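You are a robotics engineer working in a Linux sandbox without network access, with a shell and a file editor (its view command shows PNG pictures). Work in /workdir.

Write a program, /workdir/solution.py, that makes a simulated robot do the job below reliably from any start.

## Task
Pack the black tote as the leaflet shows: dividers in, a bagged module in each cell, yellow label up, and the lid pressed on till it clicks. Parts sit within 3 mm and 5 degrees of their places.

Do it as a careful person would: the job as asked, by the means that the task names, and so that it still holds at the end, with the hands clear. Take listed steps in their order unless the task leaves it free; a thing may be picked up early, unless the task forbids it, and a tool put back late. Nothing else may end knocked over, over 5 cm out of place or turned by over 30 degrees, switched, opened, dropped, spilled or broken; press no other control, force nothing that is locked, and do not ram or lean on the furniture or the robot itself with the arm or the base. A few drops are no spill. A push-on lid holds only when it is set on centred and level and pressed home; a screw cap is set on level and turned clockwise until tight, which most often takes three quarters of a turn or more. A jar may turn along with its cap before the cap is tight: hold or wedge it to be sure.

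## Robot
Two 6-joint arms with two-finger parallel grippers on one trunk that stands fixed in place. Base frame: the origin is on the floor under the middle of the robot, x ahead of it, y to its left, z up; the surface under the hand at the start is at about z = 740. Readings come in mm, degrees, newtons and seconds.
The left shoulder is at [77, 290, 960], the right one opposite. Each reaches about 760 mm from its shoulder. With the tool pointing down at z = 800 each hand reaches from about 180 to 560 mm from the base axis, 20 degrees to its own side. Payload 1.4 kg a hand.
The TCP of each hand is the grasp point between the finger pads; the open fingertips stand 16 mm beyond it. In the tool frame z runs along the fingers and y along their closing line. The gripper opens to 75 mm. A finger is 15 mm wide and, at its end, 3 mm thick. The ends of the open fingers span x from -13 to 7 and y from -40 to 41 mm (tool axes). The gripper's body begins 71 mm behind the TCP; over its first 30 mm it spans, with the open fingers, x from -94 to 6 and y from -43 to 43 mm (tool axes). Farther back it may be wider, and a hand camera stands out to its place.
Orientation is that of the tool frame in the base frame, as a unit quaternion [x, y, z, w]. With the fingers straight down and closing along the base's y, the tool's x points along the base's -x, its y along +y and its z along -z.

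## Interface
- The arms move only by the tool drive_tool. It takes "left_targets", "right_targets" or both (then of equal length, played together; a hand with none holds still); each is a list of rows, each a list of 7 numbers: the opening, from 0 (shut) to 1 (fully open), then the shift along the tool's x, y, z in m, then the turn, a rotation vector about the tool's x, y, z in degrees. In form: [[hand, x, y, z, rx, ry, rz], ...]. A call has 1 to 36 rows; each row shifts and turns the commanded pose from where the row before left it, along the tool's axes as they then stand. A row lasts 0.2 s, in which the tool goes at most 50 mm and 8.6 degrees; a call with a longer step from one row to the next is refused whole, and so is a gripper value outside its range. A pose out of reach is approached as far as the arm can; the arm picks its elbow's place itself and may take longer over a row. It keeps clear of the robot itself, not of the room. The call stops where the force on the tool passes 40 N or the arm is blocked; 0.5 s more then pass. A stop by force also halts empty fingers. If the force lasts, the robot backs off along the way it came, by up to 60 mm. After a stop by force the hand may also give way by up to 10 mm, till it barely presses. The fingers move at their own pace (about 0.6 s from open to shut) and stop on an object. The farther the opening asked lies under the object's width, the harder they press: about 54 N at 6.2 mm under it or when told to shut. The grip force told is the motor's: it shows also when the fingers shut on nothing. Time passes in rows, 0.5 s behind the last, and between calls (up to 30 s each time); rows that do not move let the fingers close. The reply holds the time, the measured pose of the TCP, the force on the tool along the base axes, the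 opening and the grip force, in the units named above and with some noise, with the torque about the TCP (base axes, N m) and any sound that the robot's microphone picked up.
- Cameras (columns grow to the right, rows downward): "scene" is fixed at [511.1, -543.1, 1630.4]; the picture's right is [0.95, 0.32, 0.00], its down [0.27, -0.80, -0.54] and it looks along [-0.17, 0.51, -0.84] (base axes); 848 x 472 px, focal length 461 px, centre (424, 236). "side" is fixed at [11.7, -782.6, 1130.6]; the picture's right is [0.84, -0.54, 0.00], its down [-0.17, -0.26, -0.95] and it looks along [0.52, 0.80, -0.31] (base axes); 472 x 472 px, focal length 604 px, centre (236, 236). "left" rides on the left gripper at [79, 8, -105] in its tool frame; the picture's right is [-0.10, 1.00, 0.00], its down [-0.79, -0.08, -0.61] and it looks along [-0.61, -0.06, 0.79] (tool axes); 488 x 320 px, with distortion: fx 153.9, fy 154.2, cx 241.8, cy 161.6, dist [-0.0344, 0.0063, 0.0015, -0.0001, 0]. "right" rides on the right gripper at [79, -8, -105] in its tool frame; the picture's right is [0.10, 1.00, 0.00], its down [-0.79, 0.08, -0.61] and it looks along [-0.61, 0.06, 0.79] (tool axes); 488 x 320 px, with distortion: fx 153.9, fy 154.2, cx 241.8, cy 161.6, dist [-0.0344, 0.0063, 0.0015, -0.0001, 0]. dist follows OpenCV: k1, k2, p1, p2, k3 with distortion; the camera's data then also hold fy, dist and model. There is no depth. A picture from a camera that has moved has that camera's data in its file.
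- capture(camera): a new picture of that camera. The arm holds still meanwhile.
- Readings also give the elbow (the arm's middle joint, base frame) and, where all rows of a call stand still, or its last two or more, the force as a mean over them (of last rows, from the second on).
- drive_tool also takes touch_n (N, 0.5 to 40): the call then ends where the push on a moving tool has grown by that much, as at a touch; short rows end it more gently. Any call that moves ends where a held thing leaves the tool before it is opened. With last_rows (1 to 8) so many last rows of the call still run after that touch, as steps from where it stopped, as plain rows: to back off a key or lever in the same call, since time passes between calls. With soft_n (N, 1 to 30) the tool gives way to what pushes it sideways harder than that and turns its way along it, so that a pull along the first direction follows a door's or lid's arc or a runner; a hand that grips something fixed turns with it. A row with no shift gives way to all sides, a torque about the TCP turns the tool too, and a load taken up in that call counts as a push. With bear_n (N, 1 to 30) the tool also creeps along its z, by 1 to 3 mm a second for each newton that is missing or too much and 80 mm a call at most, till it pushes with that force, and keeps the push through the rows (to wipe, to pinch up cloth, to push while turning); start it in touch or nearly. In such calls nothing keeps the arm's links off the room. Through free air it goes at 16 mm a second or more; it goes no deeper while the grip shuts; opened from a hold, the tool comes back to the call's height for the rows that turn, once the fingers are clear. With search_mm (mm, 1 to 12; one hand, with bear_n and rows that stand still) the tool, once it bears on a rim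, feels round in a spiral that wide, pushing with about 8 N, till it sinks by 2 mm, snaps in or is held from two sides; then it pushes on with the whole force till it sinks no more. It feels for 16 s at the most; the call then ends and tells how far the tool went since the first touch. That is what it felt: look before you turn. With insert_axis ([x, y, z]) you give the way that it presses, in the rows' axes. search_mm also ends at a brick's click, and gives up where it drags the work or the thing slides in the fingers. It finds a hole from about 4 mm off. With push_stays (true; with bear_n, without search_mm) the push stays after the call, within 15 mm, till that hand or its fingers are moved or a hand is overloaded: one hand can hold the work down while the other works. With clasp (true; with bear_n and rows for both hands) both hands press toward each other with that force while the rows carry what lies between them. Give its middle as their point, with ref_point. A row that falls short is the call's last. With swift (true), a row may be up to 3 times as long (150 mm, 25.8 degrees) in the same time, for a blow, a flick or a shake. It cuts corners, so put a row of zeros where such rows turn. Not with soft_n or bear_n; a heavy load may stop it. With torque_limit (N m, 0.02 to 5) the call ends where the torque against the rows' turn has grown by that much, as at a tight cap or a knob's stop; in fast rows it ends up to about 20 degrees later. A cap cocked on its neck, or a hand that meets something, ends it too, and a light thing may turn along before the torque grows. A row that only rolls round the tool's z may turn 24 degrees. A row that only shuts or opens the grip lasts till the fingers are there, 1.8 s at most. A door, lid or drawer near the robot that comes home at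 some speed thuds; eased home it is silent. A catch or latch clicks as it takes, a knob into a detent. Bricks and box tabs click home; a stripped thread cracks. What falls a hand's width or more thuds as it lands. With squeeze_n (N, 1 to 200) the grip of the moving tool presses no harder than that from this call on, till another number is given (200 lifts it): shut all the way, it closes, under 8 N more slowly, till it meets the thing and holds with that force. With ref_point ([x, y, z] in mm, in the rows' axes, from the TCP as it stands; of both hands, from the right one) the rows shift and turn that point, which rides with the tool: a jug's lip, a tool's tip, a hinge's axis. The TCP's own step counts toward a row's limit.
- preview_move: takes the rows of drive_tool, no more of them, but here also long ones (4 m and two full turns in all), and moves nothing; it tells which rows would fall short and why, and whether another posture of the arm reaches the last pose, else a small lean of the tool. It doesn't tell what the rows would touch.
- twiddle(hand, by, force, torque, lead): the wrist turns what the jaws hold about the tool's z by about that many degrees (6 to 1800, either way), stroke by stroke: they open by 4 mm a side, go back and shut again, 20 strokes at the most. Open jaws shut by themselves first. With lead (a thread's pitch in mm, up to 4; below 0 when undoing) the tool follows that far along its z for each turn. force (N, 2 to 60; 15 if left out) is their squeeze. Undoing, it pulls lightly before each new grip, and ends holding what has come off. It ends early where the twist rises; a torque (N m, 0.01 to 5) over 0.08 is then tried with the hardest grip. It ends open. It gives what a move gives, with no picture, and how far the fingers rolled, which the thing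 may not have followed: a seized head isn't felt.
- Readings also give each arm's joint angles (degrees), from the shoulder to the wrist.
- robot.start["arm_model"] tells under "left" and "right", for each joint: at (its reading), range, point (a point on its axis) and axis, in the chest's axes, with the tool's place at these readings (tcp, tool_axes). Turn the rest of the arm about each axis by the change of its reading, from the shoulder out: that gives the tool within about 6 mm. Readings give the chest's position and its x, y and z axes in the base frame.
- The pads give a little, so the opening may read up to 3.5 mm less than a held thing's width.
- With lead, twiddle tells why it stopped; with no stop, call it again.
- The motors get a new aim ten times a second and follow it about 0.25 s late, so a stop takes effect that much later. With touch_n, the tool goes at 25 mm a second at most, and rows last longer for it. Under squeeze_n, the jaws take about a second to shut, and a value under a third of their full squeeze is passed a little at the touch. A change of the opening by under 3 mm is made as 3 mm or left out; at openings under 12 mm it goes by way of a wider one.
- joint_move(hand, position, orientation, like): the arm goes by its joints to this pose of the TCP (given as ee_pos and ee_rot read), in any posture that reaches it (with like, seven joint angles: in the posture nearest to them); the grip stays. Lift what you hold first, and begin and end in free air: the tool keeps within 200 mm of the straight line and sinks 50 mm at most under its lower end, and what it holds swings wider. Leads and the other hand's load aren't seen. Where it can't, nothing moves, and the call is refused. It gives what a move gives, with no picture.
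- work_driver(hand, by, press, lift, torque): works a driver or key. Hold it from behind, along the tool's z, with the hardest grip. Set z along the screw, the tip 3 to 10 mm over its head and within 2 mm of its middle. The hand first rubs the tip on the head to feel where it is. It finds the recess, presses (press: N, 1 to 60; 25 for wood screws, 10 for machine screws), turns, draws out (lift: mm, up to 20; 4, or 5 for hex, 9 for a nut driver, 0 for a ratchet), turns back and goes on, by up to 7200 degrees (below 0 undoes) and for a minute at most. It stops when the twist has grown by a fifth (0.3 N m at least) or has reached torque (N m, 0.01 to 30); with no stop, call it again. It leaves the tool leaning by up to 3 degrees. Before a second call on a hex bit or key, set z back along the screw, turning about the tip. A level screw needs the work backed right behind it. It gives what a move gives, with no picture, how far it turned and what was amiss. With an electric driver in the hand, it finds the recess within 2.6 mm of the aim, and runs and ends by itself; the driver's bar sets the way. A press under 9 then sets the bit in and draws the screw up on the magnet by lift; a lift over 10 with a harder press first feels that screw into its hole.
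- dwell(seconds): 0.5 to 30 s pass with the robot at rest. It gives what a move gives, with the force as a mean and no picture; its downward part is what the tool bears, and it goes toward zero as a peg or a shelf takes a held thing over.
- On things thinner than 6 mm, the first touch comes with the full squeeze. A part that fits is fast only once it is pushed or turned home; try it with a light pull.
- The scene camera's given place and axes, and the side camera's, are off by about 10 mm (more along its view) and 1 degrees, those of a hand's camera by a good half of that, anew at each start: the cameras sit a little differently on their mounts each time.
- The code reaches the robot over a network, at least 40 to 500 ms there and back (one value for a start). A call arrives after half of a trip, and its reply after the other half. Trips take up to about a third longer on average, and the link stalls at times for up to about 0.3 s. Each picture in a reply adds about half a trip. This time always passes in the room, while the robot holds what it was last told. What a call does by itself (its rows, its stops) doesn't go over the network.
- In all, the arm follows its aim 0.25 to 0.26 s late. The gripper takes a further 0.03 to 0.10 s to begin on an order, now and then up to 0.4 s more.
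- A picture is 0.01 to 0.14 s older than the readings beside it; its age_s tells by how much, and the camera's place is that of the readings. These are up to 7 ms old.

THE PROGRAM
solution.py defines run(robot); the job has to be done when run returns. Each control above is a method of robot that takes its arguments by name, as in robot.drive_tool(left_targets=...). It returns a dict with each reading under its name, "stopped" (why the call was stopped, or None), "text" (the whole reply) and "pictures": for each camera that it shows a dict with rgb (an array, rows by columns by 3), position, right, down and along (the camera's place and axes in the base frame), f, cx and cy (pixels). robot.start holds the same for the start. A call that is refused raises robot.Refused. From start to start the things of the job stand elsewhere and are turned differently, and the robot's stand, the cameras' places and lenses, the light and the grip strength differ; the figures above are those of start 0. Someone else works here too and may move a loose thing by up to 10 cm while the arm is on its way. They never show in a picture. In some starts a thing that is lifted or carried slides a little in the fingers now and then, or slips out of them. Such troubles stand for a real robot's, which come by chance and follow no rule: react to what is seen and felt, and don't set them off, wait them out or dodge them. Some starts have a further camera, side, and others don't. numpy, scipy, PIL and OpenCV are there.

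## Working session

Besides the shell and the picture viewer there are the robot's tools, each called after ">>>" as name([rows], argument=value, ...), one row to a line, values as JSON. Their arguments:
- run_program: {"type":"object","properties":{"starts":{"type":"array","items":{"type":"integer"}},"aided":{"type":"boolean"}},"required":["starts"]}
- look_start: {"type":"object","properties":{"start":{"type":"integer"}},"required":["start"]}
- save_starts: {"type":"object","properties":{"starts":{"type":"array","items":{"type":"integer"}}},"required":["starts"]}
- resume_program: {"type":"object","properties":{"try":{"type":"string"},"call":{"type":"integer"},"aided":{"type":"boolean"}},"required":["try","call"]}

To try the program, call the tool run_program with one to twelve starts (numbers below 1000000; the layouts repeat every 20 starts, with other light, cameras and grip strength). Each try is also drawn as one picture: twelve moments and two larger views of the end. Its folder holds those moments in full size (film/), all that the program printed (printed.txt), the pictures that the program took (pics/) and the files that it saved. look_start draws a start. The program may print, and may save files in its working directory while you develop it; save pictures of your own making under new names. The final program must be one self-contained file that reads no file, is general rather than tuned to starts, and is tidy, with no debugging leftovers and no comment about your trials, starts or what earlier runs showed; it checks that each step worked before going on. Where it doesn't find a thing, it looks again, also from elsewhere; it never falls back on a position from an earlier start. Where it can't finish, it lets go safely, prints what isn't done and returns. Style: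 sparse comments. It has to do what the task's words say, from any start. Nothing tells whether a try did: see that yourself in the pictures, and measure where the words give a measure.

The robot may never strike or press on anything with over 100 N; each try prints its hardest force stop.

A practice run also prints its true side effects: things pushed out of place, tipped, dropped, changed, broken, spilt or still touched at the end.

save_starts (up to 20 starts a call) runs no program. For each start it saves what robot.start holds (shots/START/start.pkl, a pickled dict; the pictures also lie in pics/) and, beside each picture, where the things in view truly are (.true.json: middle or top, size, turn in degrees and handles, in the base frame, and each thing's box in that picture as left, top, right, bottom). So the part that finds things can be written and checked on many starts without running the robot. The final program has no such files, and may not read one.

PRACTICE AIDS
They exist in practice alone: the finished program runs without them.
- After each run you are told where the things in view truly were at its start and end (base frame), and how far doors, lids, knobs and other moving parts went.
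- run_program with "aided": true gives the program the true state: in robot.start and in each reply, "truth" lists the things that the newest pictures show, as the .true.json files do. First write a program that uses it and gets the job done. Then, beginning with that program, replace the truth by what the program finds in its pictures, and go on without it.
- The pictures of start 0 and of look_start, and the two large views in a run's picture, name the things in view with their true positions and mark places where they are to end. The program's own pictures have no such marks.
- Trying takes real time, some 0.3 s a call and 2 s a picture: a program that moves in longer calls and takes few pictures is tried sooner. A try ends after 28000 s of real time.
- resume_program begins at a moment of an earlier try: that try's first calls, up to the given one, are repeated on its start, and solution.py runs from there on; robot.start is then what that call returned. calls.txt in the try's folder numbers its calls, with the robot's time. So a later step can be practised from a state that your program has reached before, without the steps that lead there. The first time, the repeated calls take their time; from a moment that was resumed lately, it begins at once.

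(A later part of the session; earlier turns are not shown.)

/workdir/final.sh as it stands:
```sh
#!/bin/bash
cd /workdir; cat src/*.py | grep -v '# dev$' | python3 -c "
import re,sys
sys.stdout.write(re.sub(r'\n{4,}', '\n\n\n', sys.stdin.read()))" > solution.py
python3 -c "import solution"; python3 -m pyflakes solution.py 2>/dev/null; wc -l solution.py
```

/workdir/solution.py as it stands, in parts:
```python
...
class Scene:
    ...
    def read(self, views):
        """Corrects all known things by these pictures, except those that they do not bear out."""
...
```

```bash
cd /workdir && grep -n "SETBACK\|MEDDLE\|PLACED\|plan\|gripped\|slid" runs/033_start50/log.txt | cut -c1-220
```

```text
10:p3 plan short divider 0.43 (left,[0.0 0.0 51.3],[0.0 -20.0 0.0])
13:p5 gripped 2.20 53.80 [-0.5 0.1 0.2] [0.8 -0.1 1.2 0.0 -0.2 0.1]
14:p5 MEDDLE short divider 1
15:p5 SETBACK the short divider slipped out
36:p9 plan short divider 40.78 (left,[-28.0 14.9 26.0],[0.0 127.3 127.3]) (right,[28.0 0.0 51.3],[0.0 -28.0 0.0])
40:p11 gripped 23.70 10.00 [-0.5 0.3 6.2] [-4.8 18.0 2.4 11.1 -0.9 0.9]
41:p11 SETBACK the fingers missed the short divider
62:p15 plan short divider 21.43 (left,[45.0 16.2 26.0],[-89.0 -15.7 15.7]) (right,[0.0 0.0 51.3],[31.3 -0.0 177.3])
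65:p17 SETBACK the fingers missed the short divider
86:p21 plan short divider 22.69 (right,[-45.0 -15.8 26.0],[86.9 -27.4 -27.4]) (left,[0.0 0.0 51.3],[0.0 -20.0 0.0])
90:p23 gripped 51.40 12.70 [-1.7 -3.5 2.7] [2.5 2.0 -3.7 -0.5 0.8 -0.2]
91:p23 plan short divider 16.86 (right,[-40.8 -14.3 26.0],[86.8 -28.0 -28.0]) (left,[28.0 0.0 51.3],[0.0 -20.0 0.0])
95:p29 gripped 2.20 53.90 [-0.7 0.7 0.1] [-0.4 0.6 0.1 -0.1 -0.1 -0.1]
96:p29 plan short divider 0.00 (left,[27.6 0.0 51.3],[0.0 -19.9 0.0])
124:p37 PLACED short divider (121,164) [0.0 0.0 0.2 -0.1 -0.0 0.0]
126:p37 plan long divider 0.80 (left,[-28.0 0.0 50.9],[0.0 -10.0 0.0])
129:p39 gripped 2.20 53.90 [-1.1 0.0 -0.1] [0.3 -0.8 -0.1 0.3 0.1 -0.1]
130:p39 MEDDLE long divider 0
131:p39 SETBACK the long divider slipped out
152:p43 plan long divider 0.80 (left,[28.0 -0.0 50.9],[15.7 -0.0 179.3])
155:p45 gripped 2.20 53.50 [-1.4 -0.6 -0.3] [0.2 0.0 -0.5 -0.0 -0.0 0.0]
181:p53 PLACED long divider (164,172) [-0.0 -0.1 1.5 0.1 -0.1 -0.1]
183:p53 plan long divider 0.97 (left,[-28.0 0.0 51.3],[0.0 -20.0 0.0])
186:p55 gripped 2.20 54.00 [0.6 0.0 0.7] [-0.0 -0.8 0.1 0.5 0.2 -0.0]
187:p55 MEDDLE long divider 0
188:p55 SETBACK the long divider slipped out
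209:p59 plan long divider 0.97 (left,[28.0 -0.0 51.3],[31.3 -0.0 177.3])
212:p61 gripped 2.20 54.40 [-2.7 0.3 0.0] [-0.2 -0.1 -1.2 -0.0 0.0 0.1]
237:p69 PLACED long divider (133,137) [-0.0 -0.0 1.2 0.0 -0.1 0.1]
239:p69 plan module 1.06 (right,[0.0 0.0 63.3],[43.5 -0.0 174.7])
242:p71 gripped 20.00 32.60 [-0.1 0.7 -0.1] [-0.2 -0.8 -0.9 0.3 -0.1 0.3]
243:p71 MEDDLE module 0
244:p71 SETBACK the module slipped out
265:p75 plan module 0.78 (right,[0.0 0.0 63.3],[43.5 -0.0 174.7])
268:p77 gripped 20.40 32.50 [0.5 0.6 0.5] [-0.0 -1.3 -0.2 0.1 0.1 0.2]
300:p89 PLACED module (121,126) [-0.4 -0.3 0.0 -0.1 -0.0 -0.2]
302:p89 plan module 20.03 (right,[-13.0 -15.8 29.0],[-20.5 116.4 -116.4]) (left,[25.0 0.0 62.3],[0.0 10.0 0.0])
305:p91 gripped 57.40 36.40 [-0.2 -1.7 0.1] [0.0 -0.8 0.9 0.2 -0.1 0.1]
306:p91 MEDDLE module 0
307:p91 SETBACK the module slipped out
328:p95 plan module 20.03 (right,[13.0 14.5 29.0],[-90.0 -0.0 0.0]) (left,[-25.0 0.0 62.3],[-15.7 0.0 179.3])
331:p97 gripped 57.40 36.70 [0.7 1.0 0.1] [-0.4 0.3 -0.3 0.0 -0.2 -0.0]
332:p97 plan module 17.56 (right,[12.6 14.2 29.0],[-90.0 0.1 -0.1]) (left,[-25.0 0.0 62.3],[-15.7 0.0 179.3])
336:p103 gripped 20.40 32.20 [1.1 0.3 0.7] [-0.6 -0.3 -1.2 0.2 -0.2 0.1]
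337:p103 plan module 0.52 (left,[-24.2 0.0 61.2],[-16.0 0.0 179.3])
363:p113 PLACED module (115,123) [-0.2 0.1 0.1 0.1 -0.0 -0.7]
365:p113 plan module 1.64 (right,[0.0 0.0 62.9],[54.1 -0.0 171.7])
369:p115 gripped 20.40 32.30 [0.5 -0.2 1.3] [0.4 -0.7 0.4 0.1 0.2 0.1]
370:p115 MEDDLE module 0
371:p115 SETBACK the module slipped out
392:p119 plan module 1.34 (right,[0.0 0.0 62.9],[0.0 -35.0 0.0])
396:p121 gripped 20.00 32.40 [0.4 -0.1 0.2] [0.7 0.3 0.1 0.1 0.0 0.1]
412:p125 SETBACK the module does not go in
413:p125 plan module 0.71 (right,[0.4 0.0 63.8],[-0.1 -34.2 0.1])
428:p129 SETBACK the module does not go in
429:p129 plan module 0.78 (right,[0.4 0.0 63.8],[-0.1 -34.3 0.1])
472:p143 PLACED module (80,88) [0.7 0.2 0.1 0.1 0.0 -0.2]
474:p143 plan lid 0.64 (left,[0.0 0.0 34.3],[31.3 -0.0 177.3])
477:p145 gripped 11.50 54.50 [-1.6 1.0 0.3] [0.0 -0.3 0.5 -0.2 0.0 -0.0]
478:p145 MEDDLE lid 1
479:p145 SETBACK the lid slipped out
500:p149 plan lid 0.33 (left,[0.0 0.0 34.3],[0.0 -20.0 0.0])
503:p151 gripped 11.50 53.60 [-0.6 1.8 0.1] [-0.3 0.2 1.3 -0.3 -0.0 0.0]
```

```bash
cd /workdir && sed -n 392,473p runs/033_start50/log.txt | cut -c1-200
```

```text
p119 plan module 1.34 (right,[0.0 0.0 62.9],[0.0 -35.0 0.0])
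p119 align [3.6 2.7 1.4] [-1.0 0.0 0.0] 0.84 499
p120 at part (56,56) [440.9 -237.5 745.3]
p121 at part (29,31) [441.0 -237.4 745.2]
p121 gripped 20.00 32.40 [0.4 -0.1 0.2] [0.7 0.3 0.1 0.1 0.0 0.1]
p123 held (137,144) (215,218) off [-1.6 -6.2 83.4 -0.9 -0.6 -0.7]
p123   low [-2.7 0.5 70.4 0.4 0.4 -0.4] [2.2 0.5 0.7] -2.65
p123   low [-3.7 1.4 66.7 0.7 0.6 -0.2] [-2.6 -2.9 -1.2] -4.69
p123   cen [3.7 -1.4 0.1 -0.7 -0.6 0.2]
p123   cen [2.3 -0.9 0.0 -0.4 -0.5 0.0]
p123   cen [1.4 -1.8 0.0 -0.5 -0.4 -0.2]
p123   cen [0.4 0.1 -0.0 0.2 0.2 -0.0]
p125 held (121,128) (228,230) off [-0.6 -1.1 65.7 -0.4 -0.2 -0.0]
p125   cen [0.6 1.1 0.0 0.4 0.2 0.0]
p125   low [0.6 -3.0 65.5 -0.8 -0.4 0.2] [1.6 1.0 0.6] 1.34
p125   low [-0.0 -0.0 56.9 -0.2 0.0 0.2] [-3.5 -3.0 -1.2] -1.65
p125   low [2.8 -0.8 53.1 -0.3 -0.4 0.2] [6.6 4.3 2.0] 0.35
p125   low [2.9 -0.3 51.8 -0.3 -0.6 0.4] [-3.1 -2.7 0.1] 5.30
p125   low [3.7 -0.3 51.5 -0.3 -0.8 0.4] [2.1 0.8 4.3] 11.77
p125   low [4.1 0.6 50.6 -0.2 -1.1 0.2] [-1.0 -1.4 4.9] 16.66
p125 SETBACK the module does not go in
p125 plan module 0.71 (right,[0.4 0.0 63.8],[-0.1 -34.2 0.1])
p127 held (130,136) (214,216) off [-2.0 1.3 81.7 0.2 0.2 -0.3]
p127   low [-1.6 -0.2 72.4 0.3 0.4 -0.2] [-6.4 -4.7 -1.7] -2.23
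p127   low [-3.7 2.3 62.0 1.0 1.1 -0.2] [4.0 2.5 0.2] -8.78
p127   cen [3.6 -2.2 2.1 -1.0 -1.1 0.2]
p127   cen [1.1 0.8 0.0 0.0 -0.3 -0.1]
p129 held (123,127) (223,228) off [0.2 -0.5 68.0 -0.2 0.2 0.0]
p129   cen [-0.2 0.5 0.0 0.2 -0.2 -0.0]
p129   low [-1.2 1.1 60.1 0.2 0.4 0.1] [2.3 2.9 0.5] -6.82
p129   low [1.2 0.7 55.4 0.0 -0.1 0.2] [6.4 4.8 0.4] -4.99
p129   low [2.0 -0.2 52.8 -0.1 -0.3 0.2] [3.7 2.3 1.8] -1.48
p129   low [2.3 -0.1 52.0 -0.3 -0.6 0.1] [2.8 1.8 3.1] 3.91
p129   low [3.1 1.1 50.9 -0.0 -0.9 0.1] [-3.2 -2.6 0.9] 8.98
p129   low [3.5 0.7 50.6 -0.0 -1.1 0.2] [-0.6 -1.4 5.3] 14.50
p129   low [3.9 0.1 49.8 -0.3 -1.5 0.2] [2.6 -0.4 6.0] 19.69
p129 SETBACK the module does not go in
p129 plan module 0.78 (right,[0.4 0.0 63.8],[-0.1 -34.3 0.1])
p131 held (128,129) (211,213) off [-4.6 -2.2 81.5 -0.5 0.5 -0.6]
p131   low [-2.9 -1.0 72.1 -0.0 0.6 -0.4] [-4.2 -3.6 0.0] -1.34
p131   low [-3.8 0.4 64.0 0.5 1.0 -0.4] [-2.3 -0.8 -1.0] -5.48
p131   cen [3.8 -0.3 0.1 -0.5 -1.0 0.4]
p131   cen [2.5 -0.7 0.0 -0.3 -0.9 0.2]
p131   cen [-0.1 -1.0 0.0 -0.4 -0.1 -0.1]
p133 held (117,120) (219,223) off [0.7 1.2 64.3 0.3 0.0 0.1]
p133   cen [-0.8 -1.2 0.0 -0.3 -0.0 -0.1]
p133   low [1.2 1.2 57.1 0.3 0.0 0.2] [2.5 2.5 -0.2] -6.46
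p133   low [1.0 1.1 50.8 0.2 -0.1 0.3] [5.2 3.4 0.1] -6.44
p133   low [1.0 0.0 44.7 -0.1 -0.2 0.2] [2.0 0.6 -1.0] -6.57
p133   low [0.8 0.3 39.3 0.0 -0.1 0.2] [2.5 1.5 0.3] -7.36
p135 held (81,91) (245,249) off [1.3 -0.0 39.7 0.1 -0.0 0.4]
p135   low [0.6 -0.1 35.2 0.1 -0.2 -0.1] [4.2 1.7 -0.4] -6.33
p135   low [0.5 0.8 28.2 0.1 -0.2 -0.1] [-5.4 -4.0 -2.1] -7.37
p135   low [0.4 -0.7 27.1 -0.2 -0.2 -0.2] [0.3 0.3 -0.3] -2.69
p135   low [-0.1 -1.0 20.8 -0.2 -0.2 -0.2] [4.1 2.9 -0.2] -2.77
p135   low [0.7 -2.0 18.8 -0.5 -0.3 -0.1] [-0.7 0.4 0.2] 1.17
p135   low [0.6 -1.1 11.1 -0.4 -0.2 -0.2] [-5.6 -3.9 -1.6] -1.23
p135   cen [-0.6 1.1 1.4 0.4 0.2 0.2]
p135   cen [-0.5 0.8 1.9 0.4 0.2 0.2]
p135   cen [-0.3 -1.0 0.8 0.0 -0.1 -0.0]
p135   cen [-1.6 -0.7 -1.3 -0.2 0.0 -0.3]
p135   cen [-1.1 0.0 0.0 -0.2 0.1 -0.2]
p135 align [3.7 3.0 1.2] [0.0 0.0 0.0] 0.72 473
p137 held (51,58) (244,246) off [-0.6 2.3 11.3 0.5 0.2 0.2]
p137   cen [0.6 -2.3 1.3 -0.5 -0.2 -0.2]
p137   cen [0.6 -2.3 1.3 -0.5 -0.2 -0.2]
p137   cen [1.4 -1.1 1.8 -0.4 -0.2 0.1]
p137   cen [1.2 -0.7 0.5 -0.1 -0.1 0.1]
p137   cen [1.2 -0.7 0.5 -0.1 -0.1 0.1]
p137   cen [-0.7 1.6 -0.7 0.3 0.2 0.1]
p139 held (53,69) (244,246) off [1.0 -1.7 14.7 -0.3 -0.2 -0.1]
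p139   cen [-1.0 1.7 0.0 0.3 0.2 0.1]
p139   cen [-1.0 1.7 0.0 0.3 0.2 0.1]
p139   cen [0.3 0.7 0.0 0.2 -0.0 0.1]
p139   cen [0.3 0.7 0.0 0.2 -0.0 0.1]
p139   cen [0.1 0.6 0.0 0.2 -0.0 0.1]
p141 held (53,61) (240,242) off [0.1 -0.6 12.8 -0.2 0.0 -0.1]
p141   cen [-0.1 0.6 0.0 0.2 -0.0 0.1]
p141 release 760.50 [0.1 -0.6 12.8 -0.2 0.0 -0.1] [0.5 1.1 -1.0] 6.32
p141 opened 24.10 [1.2 -2.7 18.1 -0.6 -0.4 0.0]
p143 PLACED module (80,88) [0.7 0.2 0.1 0.1 0.0 -0.2]
p143 SNAP 686 1180.80
```

```bash
cd /workdir && grep -n -B16 -A3 "does not go in" runs/032_start69/log.txt | cut -c1-200; cat dev/show.py | head -40
```

```text
186-p65   cen [2.5 -0.9 0.0 0.1 -0.8 0.2]
187-p65   cen [2.1 -0.8 0.0 0.1 -0.6 0.2]
188-p65   cen [0.0 -0.7 -0.0 0.0 -0.3 -0.1]
189-p67 held (135,143) (176,179) off [-0.9 1.8 66.6 -0.6 0.3 0.1]
190-p67   cen [0.9 -1.8 -0.0 -0.4 -0.3 -0.1]
191-p67   cen [0.9 -1.8 -0.0 -0.4 -0.3 -0.1]
192-p67   cen [0.5 -0.4 1.6 0.2 0.1 0.1]
193-p69 held (137,143) (176,178) off [-0.0 -0.0 62.6 -1.3 -0.1 -0.1]
194-p69   cen [0.0 -0.0 1.4 0.3 0.1 0.1]
195-p69   low [1.4 -0.6 59.7 -1.1 -0.2 0.1] [6.7 1.4 -0.6] -2.87
196-p69   low [1.9 -0.6 57.1 -1.2 -0.3 0.2] [-2.7 -1.2 0.1] 0.71
197-p69   low [2.5 -0.2 52.7 -0.8 -0.4 0.2] [-6.5 -2.6 0.8] 2.33
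198-p69   low [3.5 -0.6 52.0 -0.4 -0.7 0.4] [1.6 0.0 1.3] 7.36
199-p69   low [4.5 -0.7 52.2 -0.6 -1.6 0.5] [2.0 0.6 2.4] 12.14
200-p69   low [4.7 -0.9 51.1 -0.5 -1.9 0.5] [-6.8 -2.0 2.1] 15.84
201-p69   low [6.7 -2.9 54.6 -1.4 -2.4 0.7] [2.9 0.0 3.2] 23.52
202:p69 SETBACK the module does not go in
203-p69 plan module 3.77 (right,[-24.3 0.0 58.6],[61.7 0.2 -169.1])
204-p71 held (132,140) (171,175) off [-4.7 3.9 77.4 -0.7 1.4 -0.2]
205-p71   low [-2.8 1.0 70.7 -1.4 1.2 -0.2] [-7.3 -3.2 0.6] -0.73
"""show.py run out.png idx [idx...] [-w] [-s S] [-c x0,y0,x1,y1] [-n cols] [-r]: overlays of traced looks"""
import sys; sys.path.insert(0, '/workdir/dev')
from lib import *
import argparse
ap = argparse.ArgumentParser(); ap.add_argument('run'); ap.add_argument('out'); ap.add_argument('idx', type=int, nargs='+')
ap.add_argument('-w', action='store_true'); ap.add_argument('-r', action='store_true'); ap.add_argument('-s', type=int, default=2); ap.add_argument('-c'); ap.add_argument('-n', type=int, default=2)
a = ap.parse_args()
run = find_run(a.run)
F = Fake(run); TR = pickle.load(open(f'/workdir/runs/{run}/trace.pkl', 'rb'))
ims = []
for i in a.idx:
    sc, arm, v = restore(F, TR[i]); things = sc.known
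    crop = a.c and [int(x) for x in a.c.split(',')]
    ims.append(draw(v, [] if a.r else things + [arm.fingers], a.s, crop=crop, wire=a.w))
sheet(ims, a.n, a.out, a.idx)
```

```bash
cd /workdir && ./final.sh && python3 - <<'E'
import ast,re,collections
src=open('solution.py').read(); tree=ast.parse(src)
# unused locals
for f in [n for n in ast.walk(tree) if isinstance(n,ast.FunctionDef)]:
    st=collections.Counter(); ld=collections.Counter()
    for n in ast.walk(f):
        if isinstance(n,ast.Name): (st if isinstance(n.ctx,ast.Store) else ld)[n.id]+=1
    args=[a.arg for a in f.args.args if a.arg!='self']
    un=[k for k in list(st)+args if not ld[k] and k!='_']
    if un: print('unused in',f.name,un)
# names used once only
names=collections.Counter(re.findall(r'[A-Za-z_]\w*',src))
defs=[n.name for n in ast.walk(tree) if isinstance(n,(ast.FunctionDef,ast.ClassDef))]+[t.id for n in tree.body if isinstance(n,ast.Assign) for t in ast.walk(n) if isinstance(t,ast.Name) and isinstance(t.ctx,ast.Store)]
print('defined, never used:',[d for d in set(defs) if names[d]<2])
attrs=collections.Counter(n.attr for n in ast.walk(tree) if isinstance(n,ast.Attribute) and isinstance(n.ctx,ast.Load))
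print('attrs stored, never loaded:',{n.attr for n in ast.walk(tree) if isinstance(n,ast.Attribute) and isinstance(n.ctx,ast.Store) and not attrs[n.attr]})
print('longest line',max(map(len,src.split('\n'))))
E
grep -n "log(\|trace(\|snapshot\|open(\|truth\|pickle" solution.py; grep -n "#" solution.py
```

```text
1740 solution.py
unused in check ['seat']
defined, never used: ['on_plane', 'yaw_of']
attrs stored, never loaded: {'reply'}
longest line 146
275:    red, blue = np.log(r / g), np.log(b / g)
290:        'card top': card * (1 - by_label) * ramp(np.log(light), -0.9, 0.5),
17:# ---------------------------------------------------------------- poses (4 x 4, mm and degrees)
84:# ---------------------------------------------------------------- arm geometry
86:LOW = np.array([-148.0, -88, 31, -88, 2, -118])  # the elbow is kept from going straight
129:# ---------------------------------------------------------------- shapes
231:    # z, thickness, back edge's x, inner face's y
240:# Origins lie in the middle of the underside, with x along the length.
256:# ---------------------------------------------------------------- pictures
440:    # the mix of channels that tells the two sides apart best, however each is shaded
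540:    # where like things touch, the area covered says little, so it is given less worth in half of the trials
562:# ---------------------------------------------------------------- estimation
674:                # the models are true to some tenths of a millimetre, which shows close to the camera
707:# ---------------------------------------------------------------- arms
799:        # to and from a stretched arm, the hand takes longer to get where it is read
899:# ---------------------------------------------------------------- what is where
1121:# ---------------------------------------------------------------- grips and routes
1127:RELAY = 16  # the cost of a hand-over; a degree of lean at the seat costs 4
1291:# ---------------------------------------------------------------- the job
1302:    CLEAR = RIM + 18  # a part's underside over the tote
1309:    # moving
1336:    # looking
1435:    # fetching
1478:        # a leaning hand tips a standing module over its foot, so that it comes to lie flat between the fingers
1484:        if not lodged and part.thickness < 8 and part.T[2, 2] > 0.95:  # aslant, it would jam between the holder's posts
1550:    # placing
1668:    # the whole
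1679:        for side, y in itertools.product((1, -1), (-46.5, -15.5, 15.5, 46.5)):  # an outer cell has a rib in its inner corner
```

```bash
cd /workdir && cat src/d_vision.py src/e_belief.py
```

```text
# ---------------------------------------------------------------- pictures

NOISE = 60 * np.eye(3)


def ramp(x, low, high):
    return np.clip((x - low) / (high - low), 0, 1)


def white_balance(picture):
    """Gains that make the gripper's housing grey, from a picture in which it faces away from the green mat."""
    neutral = picture['rgb'][-35:, 225:262].mean((0, 1)) + 4
    return np.float32(neutral[1] / neutral)


def colour_maps(rgb, gains):
    """How much each pixel looks like each material, from 0 to 1."""
    smooth = (cv2.GaussianBlur(rgb, (0, 0), 0.6) + 4) * gains
    r, g, b = np.moveaxis(smooth, 2, 0)
    red, blue = np.log(r / g), np.log(b / g)
    mat = ramp(-red, 0.25, 0.55) * ramp(-blue, -0.25, -0.12)
    light = smooth.mean(2) / (np.median(g[mat > 0.9]) if (mat > 0.9).sum() > 500 else 90.0)
    yellow = ramp(-blue, 0.55, 0.8) * ramp(red, -0.2, -0.05) * ramp(-red, -0.5, -0.35) * ramp(light, 0.5, 0.8)
    pink = ramp(red, 0.12, 0.3) * ramp(red + blue, 0.0, 0.2) * ramp(-red, -1.1, -0.85)
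    card = ramp(red - blue, 0.08, 0.28) * ramp(-blue, 0.03, 0.14) * ramp(-red - blue, -0.15, -0.03) * (1 - yellow)
    plain = ramp(-np.abs(red), -0.34, -0.1) * ramp(-np.abs(blue), -0.32, -0.14) * (1 - card)
    by_label = cv2.dilate(yellow, np.ones((7, 7)))
    return {
        'black': plain * ramp(-light, -1.6, -1.2),
        'grey': plain * ramp(light, 0.85, 1.15),
        'finger': ramp(-np.abs(red + 0.06), -0.45, -0.2) * ramp(-np.abs(blue), -0.3, -0.12) * ramp(-light, -1.7, -0.8) * (1 - card),
        'blue': ramp(blue, 0.17, 0.4) * ramp(-red, 0.0, 0.15),
        'card': card * (1 - by_label),
        'bag': np.minimum(1, pink + yellow + card * by_label),
        'card top': card * (1 - by_label) * ramp(np.log(light), -0.9, 0.5),
        'label': ramp(red, -0.1, 0.05) * ramp(-blue, -0.05, 0.5),
    }


class View:
    """The newest picture of a hand's camera; it holds till that arm moves."""

    def __init__(self, picture, camera):
        self.camera = camera
        self.focal = np.array([picture['f'], picture.get('fy', picture['f'])], float)
        self.centre = np.array([picture['cx'], picture['cy']], float)
        self.dist = np.array(picture.get('dist', np.zeros(5)), float)
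        self.rgb = picture['rgb'].astype(np.float32)
        self.size = np.array(self.rgb.shape[1::-1])
        self.maps = colour_maps(self.rgb, camera.parent.gains)
        self.hidden = {}

    @property
    def T(self):
        return self.camera.T

    def kept(self):
        """Makes the picture hold after its arm has moved on."""
        self.camera, self.hidden[True] = Thing(place=self.T), self.hidden[False]
        return self

    def pixels(self, local):
        xy = local[..., :2] / np.maximum(local[..., 2:], 1e-3)
        x, y = xy[..., 0], xy[..., 1]
        k1, k2, p1, p2, k3 = self.dist
        r2 = np.minimum(x * x + y * y, 6.0)
        radial = 1 + r2 * (k1 + r2 * (k2 + r2 * k3))
        bent = np.stack([x * radial + 2 * p1 * np.clip(x * y, -3, 3) + p2 * r2 * (1 + 2 * x * x / (x * x + y * y + 1e-9)),
                         y * radial + 2 * p2 * np.clip(x * y, -3, 3) + p1 * r2 * (1 + 2 * y * y / (x * x + y * y + 1e-9))], -1)
        return bent * self.focal + self.centre - 0.5

    def slopes(self, local):
        return np.stack([self.pixels(local + 0.01 * axis) - self.pixels(local) for axis in np.eye(3)], -1) * 100

    def project(self, points):
        return self.pixels(apply(inv(self.T), points))

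    def rays(self, uv):
        local = np.ones(uv.shape[:-1] + (3,))
        local[..., :2] = (uv - self.centre) / self.focal
        for _ in range(4):
            local[..., :2] += (uv - self.pixels(local)) / self.focal
        return unit(local) @ self.T[:3, :3].T

    def on_plane(self, uv, z):
        rays, eye = self.rays(np.asarray(uv, float)), self.T[:3, 3]
        return eye + rays * ((z - eye[2]) / np.minimum(rays[..., 2:], -1e-3))

    def sample(self, image, uv, outside=0.0):
        flat = uv.reshape(-1, 2).astype(np.float32)
        rows = -(-len(flat) // 1000) + 1
        grid = np.resize(flat if len(flat) else np.zeros((1, 2), np.float32), (rows, 1000, 2))
        values = cv2.remap(image, grid, None, cv2.INTER_LINEAR, borderValue=(outside,) * 3)
        return values.reshape(rows * 1000, -1)[:len(flat)].reshape(uv.shape[:-1] + image.shape[2:])

    def covered(self, uv, thing=None):
        return self.sample(self.hidden[thing is not None and thing.parent is self.camera.parent], uv, 1.0) > 0.05

    def hide(self, solids, T, margin, in_hand=False):
        """Leaves out what these solids cover: for things in the room and, if asked, for those in the hand."""
        mask = np.zeros(self.rgb.shape[:2], np.uint8)
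        for solid in solids:
            local = apply(inv(self.T) @ T, solid.ends)
            local = np.linspace(local[:, 0], local[:, 1], 6).reshape(-1, 3)
            uv = self.pixels(local[local[:, 2] > 5]).clip(-3000, 3000)
            if len(uv) > 2:
                cv2.fillConvexPoly(mask, cv2.convexHull(uv.round().astype(np.int32)), 1)
        disc = cv2.getStructuringElement(cv2.MORPH_ELLIPSE, (2 * margin + 1,) * 2)
        for key in {False, in_hand}:
            self.hidden[key] = np.maximum(self.hidden[key], cv2.dilate(mask, disc))

    def cast(self, uv, things):
        """The colour and the distance of what the model shows at these pixels."""
        rays, colours = self.rays(uv), np.full(len(uv), '', object)
        nearest = np.full(len(uv), np.inf)
        for thing in things:
            back = inv(thing.T)
            eye, local = apply(back, self.T[:3, 3]), rays @ back[:3, :3].T
            for solid in thing.solids:
                near = np.flatnonzero(local @ (solid.middle - eye) > solid.cone(eye))
                if solid.opaque and len(near):
                    depth = solid.depth(eye, local[near])
                    colours[near[depth < nearest[near]]] = solid.colour
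                    nearest[near] = np.minimum(nearest[near], depth)
        return colours, nearest


def outline(view, thing, things, spacing=3.0):
    """Points on the thing's visible outline, with outward normals in the picture."""
    eye, to_camera = apply(inv(thing.T), view.T[:3, 3]), inv(view.T) @ thing.T
    points, normals, colours = [np.zeros((0, 3))], [np.zeros((0, 2))], []
    for solid in thing.solids:
        if not solid.outline or solid.colour == 'label' and not solid.facing(eye):
            continue
        for a, b in solid.silhouette(eye):
            line = np.linspace(a, b, 24)
            local = apply(to_camera, line)
            uv = view.pixels(local)
            seen = (local[:, 2] > 10) & (np.abs(uv - view.size / 2) < view.size / 2 + 30).all(1)
            run = np.r_[0, np.cumsum(np.linalg.norm(np.diff(uv, axis=0), axis=1) * (seen[1:] & seen[:-1]))]
            if run[-1] < spacing:
                continue
            count = int(run[-1] / spacing)
            share = np.interp((np.arange(count) + 0.5) * run[-1] / count, run, np.linspace(0, 1, 24))
            p = a + share[:, None] * (b - a)
            uv = view.pixels(apply(to_camera, p))
            along = unit(view.pixels(apply(to_camera, p + unit(b - a) * 0.1)) - uv)
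            normal = along[:, ::-1] * [1, -1]
            inward = view.pixels(apply(to_camera, p + unit(solid.middle - p) * 0.1)) - uv
            points.append(p)
            normals.append(normal * -np.sign((normal * inward).sum(1, keepdims=True)))
            colours += [solid.colour] * count
    points, normals, colours = np.vstack(points), np.vstack(normals), np.array(colours, object)
    local = apply(to_camera, points)
    uv = view.pixels(local)
    keep = ~view.covered(uv + 3 * normals, thing) & ~view.covered(uv - 2 * normals, thing)
    points, normals, colours, uv = points[keep], normals[keep], colours[keep], uv[keep]
    distance = np.linalg.norm(local[keep], axis=1)
    _, inner = view.cast(uv - 0.3 * normals, things)
    beside, outer = view.cast(uv + 1.5 * normals, things)
    beyond, _ = view.cast(uv + 3.5 * normals, things)
    alike = np.array([a.startswith(own) or b.startswith(own) for a, b, own in zip(beside, beyond, colours)], bool)
    keep = (inner > distance - 6) & (outer > distance - 4) & ~alike
    return points[keep], normals[keep], colours[keep]


def find_edges(view, thing, uv, normals, colours, reach):
    """Where along each normal the colour ends (pixels), and how clearly."""
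    steps = np.arange(-reach - 3, reach + 3.1, 0.5)
    along = normals[:, ::-1] * [1, -1]
    grid = (uv[:, None, None] + steps[None, :, None, None] * normals[:, None, None]
            + np.array([-1.0, 0.0, 1.0])[None, None, :, None] * along[:, None, None])
    member = np.zeros(grid.shape[:2])
    for colour in set(colours):
        member[colours == colour] = view.sample(view.maps[colour], grid[colours == colour]).mean(2)
    n = len(steps) - 12
    inner = sum(member[:, k:k + n] for k in (2, 3, 4)) / 3
    outer = sum(member[:, k:k + n] for k in (8, 9, 10)) / 3
    blocked = view.covered(grid[:, :, 1], thing)
    score = (inner - outer) * ~(blocked[:, 2:2 + n] | blocked[:, 10:10 + n])
    best = np.argmax(score * (1 - 0.4 * (steps[6:-6] / reach) ** 2), 1)
    rows = np.arange(len(uv))
    window = view.sample(view.rgb, grid).mean(2)[rows[:, None], best[:, None] + np.arange(13)]
    inside, outside = window[:, 1:3].mean(1), window[:, 10:12].mean(1)
    # the mix of channels that tells the two sides apart best, however each is shaded
    noise = NOISE + 0.06 * (inside[:, :, None] * inside[:, None] + outside[:, :, None] * outside[:, None])
    axis = np.linalg.solve(noise, (outside - inside)[..., None])[..., 0]
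    rise = np.maximum(np.diff((window * axis[:, None]).sum(2), axis=1), 0)
    rise = np.maximum(rise - 0.35 * rise.max(1, keepdims=True), 0) + 1e-9
    fine = rise @ (np.arange(12) - 5.5) / rise.sum(1) / 2
    return steps[6 + best] + fine, ramp(score[rows, best], 0.2, 0.5)


def contrast(view, uv, normals, colours):
    """For each point of many guessed outlines, how much more of its colour lies inside than outside."""
    score = np.zeros(uv.shape[:-1], np.float32)
    for colour in set(colours):
        own = colours == colour
        for across, sign in ((-1, 1), (-0.5, 1), (0.5, -1), (1, -1)):
            score[:, own] += sign / 2 * view.sample(view.maps[colour], uv[:, own] + across * normals[own])
    return score


def best_shift(views, thing, things, shifts, spread):
    """The shift, along the room's axes, that best lays the thing's outline on the ends of its colours."""
    score, count = np.zeros(len(shifts)), 0
    for view in views:
        points, normals, colours = outline(view, thing, things, 4.0)
        points = apply(thing.T, points)
        normals = normals * np.maximum(1.5, spread * view.focal[0] / np.linalg.norm(points - view.T[:3, 3], axis=1))[:, None]
        score, count = score + contrast(view, view.project(points + shifts[:, None]), normals, colours).sum(1), count + len(points)
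    best = np.argmax(score - 1e-3 * np.linalg.norm(shifts, axis=1))
    return score[best] / (count + 5), shifts[best]


def patches(view, colour, z, radius, known, count):
    """Places at height z with a patch of this colour and size that no known thing accounts for."""
    cell = radius / 8
    grid = np.stack(np.meshgrid(np.arange(120, 760, cell), np.arange(-640, 640, cell), [z], indexing='ij'), -1)[:, :, 0]
    uv = view.project(grid)
    value = view.sample(view.maps[colour], uv) * ~view.covered(uv)
    lit = value > 0.2
    value[lit] *= view.cast(uv[lit], known)[0] == ''
    score = cv2.GaussianBlur(value, (0, 0), 5) - cv2.GaussianBlur(value, (0, 0), 12)
    peaks = np.argwhere((score == cv2.dilate(score, np.ones((11, 11)))) & (score > 0.05))
    return [grid[i, j] for i, j in sorted(peaks, key=lambda peak: -score[tuple(peak)])[:count]]


def unexplained(view, colour, things):
    """How much each pixel speaks for a further thing of this colour, or for its label, and how far off the known things are."""
    shape = view.rgb.shape[:2]
    colours, depth = view.cast(np.indices(shape, float)[::-1].reshape(2, -1).T, things)
    own = [solid.colour for thing in things if thing.solids[0].colour == colour for solid in thing.solids]
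    known = cv2.dilate(np.isin(colours, own).reshape(shape).astype(np.uint8), np.ones((3, 3)))
    gains = [np.minimum(2 * member - 1, 1 - 0.9 * known) * (1 - view.hidden[False])
             for member in (view.maps[colour], view.maps[colour] * view.maps['label'])]
    return np.float32(np.dstack([*gains, np.minimum(depth, 2000).reshape(shape)]))


def skin(solid, count):
    """Points all over the box round a solid, with normals as long as the area that each stands for."""
    size, points, normals = np.ptp(solid.points, axis=0), [], []
    cells = np.ceil(size / np.sqrt(size.prod() / size.min() / count))
    for axis, sign in itertools.product(range(3), (1, -1)):
        ticks = [(np.arange(n) + 0.5 - n / 2) * extent / n for n, extent in zip(cells, size)]
        ticks[axis] = [sign * size[axis] / 2]
        if solid.colour != 'label' or axis == size.argmin() and sign * solid.middle[axis] > 0:
            face = corners(*ticks) + solid.points.min(0) + size / 2
            points += list(face)
            normals += [sign * np.eye(3)[axis] * size.prod() / size[axis] / len(face)] * len(face)
    return np.array(points), np.array(normals)


def stray_poses(views, thing, things, spot, span):
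    """Poses near a spot in which a thing covers what the views show of its colour and no known thing accounts for."""
    body, random = thing.solids[0], np.random.default_rng(0)
    maps = [unexplained(view, body.colour, things) for view in views]

    def evidence(world, facing=None, labelled=False, worth=1):
        total = 0
        for view, image in zip(views, maps):
            rays, (gain, label, depth) = view.T[:3, 3] - world, np.moveaxis(view.sample(image, view.project(world)), -1, 0)
            distance, height = np.linalg.norm(rays, axis=-1), world[..., 2] - TABLE
            weight = 1 if facing is None else np.maximum((facing * rays).sum(-1), 0) / distance ** 3
            gain = np.where(distance < depth + 3, np.where(labelled, 3 * label, np.minimum(gain, worth)), -0.1 * (depth > 0))
            total += weight * (gain - (height < -2) - 0.004 * height)
        return total

    def bettered(middles, turns, worth, count, spreads, kept):
        skins = [skin(body, count)] + [skin(solid, count / 4) for solid in thing.solids if solid.colour == 'label']
        points, normals = map(np.vstack, zip(*skins))
        labelled = np.arange(len(points)) >= len(skins[0][0])
        for spread in spreads:
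            axes = turns.as_matrix().transpose(0, 2, 1)
            scores = evidence(middles[:, None] + (points - body.middle) @ axes, normals @ axes, labelled, worth).sum(1)
            picks = np.resize(np.argsort(-scores)[:kept], 16 * kept)
            steps = random.normal(0, spread, (len(picks), 6)) * random.random((len(picks), 6)) ** 2
            steps[:kept] = 0
            middles, turns = middles[picks] + steps[:, :3], Rotation.from_rotvec(2 * steps[:, 3:], degrees=True) * turns[picks]
        return middles[:kept], turns[:kept]

    across = np.arange(-span, span, 6)
    cells = corners(spot[0] + across, spot[1] + across, np.arange(TABLE + 2, RIM + 40, 6))
    cells = cells[np.argsort(-evidence(cells))[:int(body.radius ** 2 / 6)]]
    # where like things touch, the area covered says little, so it is given less worth in half of the trials
    for rest, worth in itertools.product([(0, 0), (30, 0), (90, 0), (0, 90), (180, 0)], (1, 0.2)):
        turns = Rotation.from_euler('xyz', np.c_[random.normal(rest, 10, (1500, 2)), random.uniform(0, 360, 1500)], degrees=True)
        rough = bettered(random.choice(cells, 1500), turns, worth, 30, np.geomspace(14, 4, 9), 16)
        middles, turns = bettered(*rough, worth, 120, np.geomspace(5, 1, 9), 6)
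        for flip in np.eye(4), turn(x=180):
            yield pose(middles[0], turns[0].as_matrix()) @ flip @ shift(*-body.middle)


def overlap(view, thing, things, colour):
    """The share of the thing's visible area of this colour that the picture bears out, and that area (pixels)."""
    uv = view.project(apply(thing.T, np.vstack([solid.points for solid in thing.solids])))
    low, high = np.clip(uv.min(0), 0, view.size), np.clip(uv.max(0), 0, view.size)
    step = max(1.0, np.sqrt(np.prod(high - low) / 4000))
    uv = np.mgrid[low[0]:high[0]:step, low[1]:high[1]:step].reshape(2, -1).T
    uv = uv[~view.covered(uv, thing)]
    colours, depth = view.cast(uv, [thing])
    uv, depth = uv[colours == colour], depth[colours == colour]
    uv = uv[view.cast(uv, things)[1] > depth - 0.01]
    return view.sample(view.maps[colour], uv).sum() / max(len(uv), 1), len(uv) * step ** 2


# ---------------------------------------------------------------- estimation

class Belief:
    """One covariance over all that is estimated: six numbers for each member, along its own axes."""

    def __init__(self):
        self.members, self.cov = [], np.zeros((0, 0))

    def columns(self, *members):
        return np.concatenate([6 * self.members.index(member) + np.arange(6) for member in members])

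    def add(self, member, sigma):
        if member not in self.members:
            self.members.append(member)
            self.cov = np.pad(self.cov, (0, 6))
        self.fade(member, 0.0, sigma)

    def drop(self, member):
        own = self.columns(member)
        self.cov = np.delete(np.delete(self.cov, own, 0), own, 1)
        self.members.remove(member)

    def fade(self, member, kept, sigma):
        """Keeps a share of what is known and adds doubt: six spreads, or a matrix with one twist in each column."""
        own, root = self.columns(member), np.diag(sigma) if np.ndim(sigma) == 1 else sigma
        self.cov[own] *= kept
        self.cov[:, own] *= kept
        self.cov[np.ix_(own, own)] += root @ root.T

    def save(self):
        return list(self.members), [member.place for member in self.members], self.cov.copy()

    def restore(self, saved):
        self.members, self.cov = list(saved[0]), saved[2].copy()
        for member, place in zip(*saved[:2]):
            member.place = place

    def spread(self, thing):
        """The thing's twist along its own axes for each estimated number."""
        rates = np.zeros((6, len(self.cov)))
        if isinstance(thing, Arm):
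            from_shoulder = lever(inv(thing.shoulder.place) @ thing.T)
            rates[:, self.columns(thing.sag, thing.offsets, thing.shoulder)] = np.hstack([np.eye(6), thing.jacobian, from_shoulder])
        elif thing is not None:
            rates = lever(thing.place) @ self.spread(thing.parent)
            if thing in self.members:
                rates[:, self.columns(thing)] = np.eye(6)
        return rates

    def motion(self, view, thing, points):
        """Where a thing's points lie before a camera, and how they move with each estimated number."""
        to_camera = inv(view.T) @ thing.T
        local = apply(to_camera, points)
        rates = lever(inv(to_camera)) @ self.spread(thing) - self.spread(view.camera)
        return local, rates[:3] + np.radians(np.cross(local[:, None], np.eye(3))) @ rates[3:]

    def misses(self, view, thing, points, normals, target):
        """Pixels from an outline to the edges, and their rates for each estimated number."""
        to_camera = inv(view.T) @ thing.T
        local = apply(to_camera, points)
        slope = (normals[:, None] @ view.slopes(local))[:, 0]
        rates = lever(inv(to_camera)) @ self.spread(thing) - self.spread(view.camera)
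        return ((target - view.pixels(local)) * normals).sum(1), np.hstack([slope, np.radians(np.cross(local, slope))]) @ rates

    def align(self, view, things, step=3.5):
        """Where the picture is too unsure for the edge fit, tries out the three ways in which it is most so."""
        outlines = [outline(view, thing, things, 5.0) for thing in things]
        moves = [self.motion(view, thing, marks[0]) for thing, marks in zip(things, outlines)]
        local, rates, _, normals, colours = map(np.concatenate, (*zip(*moves), *zip(*outlines)))
        if len(local) < 20:
            return
        values, vectors = np.linalg.eigh(self.cov)
        root = vectors * np.sqrt(np.maximum(values, 0))
        _, pixels, ways = np.linalg.svd((view.slopes(local) @ rates).reshape(-1, len(root)) @ root, full_matrices=False)
        pixels, ways = pixels[:3] / np.sqrt(len(local)), root @ ways[:3].T
        if pixels[0] < step:
            return
        counts = np.minimum(3.2 * pixels / step, [15, 10, 5]).astype(int)
        guesses = corners(*[np.arange(-n, n + 1) * max(step / size, 3.2 / (n + 1)) for n, size in zip(counts, pixels)])
        score = []
        for some in np.array_split(guesses, len(guesses) // 500 + 1):
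            uv = view.pixels(local + np.moveaxis(rates @ ways @ some.T, 2, 0))
            score.extend((contrast(view, uv, 5 * normals, colours) * ~view.covered(uv)).mean(1) - 0.004 * (some ** 2).sum(1))
        trust = (counts > 0) / (1 + (0.7 * step / pixels) ** 2)
        log('align', pixels, guesses[np.argmax(score)], max(score), len(local))  # dev
        self.nudge(ways @ (trust * guesses[np.argmax(score)]))
        self.cov = self.cov - ways * trust @ ways.T

    def nudge(self, step):
        for member, own in zip(self.members, step.reshape(-1, 6)):
            member.nudge(own)

    def fit(self, pairs, things):
        """Corrects all members till, for each pair of a view and a thing, the outline lies on the picture's edges.

        Gives for each thing, and for each view of the room, how many points of outline were met and how many are in view.
        """
        saved, one = self.save(), np.eye(len(self.cov))
        step, normal, reaches, tally = np.zeros(len(one)), 0 * one, {}, {}
        for _ in range(7):
            marks = {}
            for pair in pairs:
                view, thing = pair
                points, normals, colours = outline(view, thing, things)
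                if len(points) < 4:
                    tally.pop(pair, None)
                    continue
                uv = view.project(apply(thing.T, points))
                if pair in reaches:
                    reaches[pair] = max(2, int(0.65 * reaches[pair]))
                else:
                    rates = self.misses(view, thing, points, normals, uv)[1]
                    reaches[pair] = int(np.clip(3 + 2.5 * np.sqrt((rates @ self.cov * rates).sum(1).mean()), 3, 22))
                # the models are true to some tenths of a millimetre, which shows close to the camera
                blur = np.hypot(0.45, 0.25 * view.focal[0] / np.linalg.norm(apply(thing.T, points) - view.T[:3, 3], axis=1))
                offset, weight = find_edges(view, thing, uv, normals, colours, max(reaches[pair], int(3 * blur.mean())))
                marks[pair] = points, normals, uv + offset[:, None] * normals, weight, blur, (colours != 'card top') | (weight > 0.3)
            for tightness in (0.5, 0.25, 0.15):
                normal, pull = 0 * one, np.zeros(len(one))
                for pair, (points, normals, target, weight, blur, counted) in marks.items():
                    miss, rates = self.misses(*pair, points, normals, target)
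                    scale = np.maximum(blur, tightness * reaches[pair])
                    trust = weight / (1 + (miss / scale) ** 2) ** 2 / (4 * scale * blur) / (1 + weight.sum() / 80)
                    normal += rates.T @ (rates * trust[:, None])
                    pull += rates.T @ (trust * miss)
                    tally[pair] = int(((weight > 0.3) & (np.abs(miss) < 2.4 * blur)).sum()), int(counted.sum())
                step = self.cov @ np.linalg.solve(one + normal @ self.cov, pull + normal @ step)
                self.restore(saved)
                self.nudge(step)
            pairs = list(marks)
            if all(reaches[pair] == 2 for pair in pairs):
                break
        self.cov = np.linalg.solve(one + self.cov @ normal, self.cov)
        self.cov = (self.cov + self.cov.T) / 2
        found = collections.defaultdict(lambda: np.zeros(2, int))
        for (view, thing), counts in tally.items():
            found[thing] += counts
            if not isinstance(thing.parent, Arm):
                found[view] += counts
        return found


def share(found):
    return found[0] / max(found[1], 12)
```

```bash
cd /workdir; ls dev; grep -ln "yaw_of\|on_plane" dev/*.py
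```

```text
armfit.py
ba.py
base.py
bench.py
calls.py
calls2.py
campose.py
dead.py
drops.py
edit.py
err.py
events.py
fingerfit.py
geo.py
handwire.py
kin.py
lag.py
leaflet.py
lib.py
m_collect.py
m_drop.py
m_elbow.py
m_explore.py
m_meddle.py
m_servo.py
m_try.py
mods.py
needs.py
profile.py
reach.py
rec.py
rect.py
rel.py
replay.py
routes.py
selfc.py
shares.py
show.py
slides.py
t_locate.py
t_stray.py
t_tilt.py
t_watch.py
tilts.py
tips.py
track.py
truth.py
view.py
wb.py
web.py
dev/campose.py
dev/err.py
dev/rel.py
dev/replay.py
```

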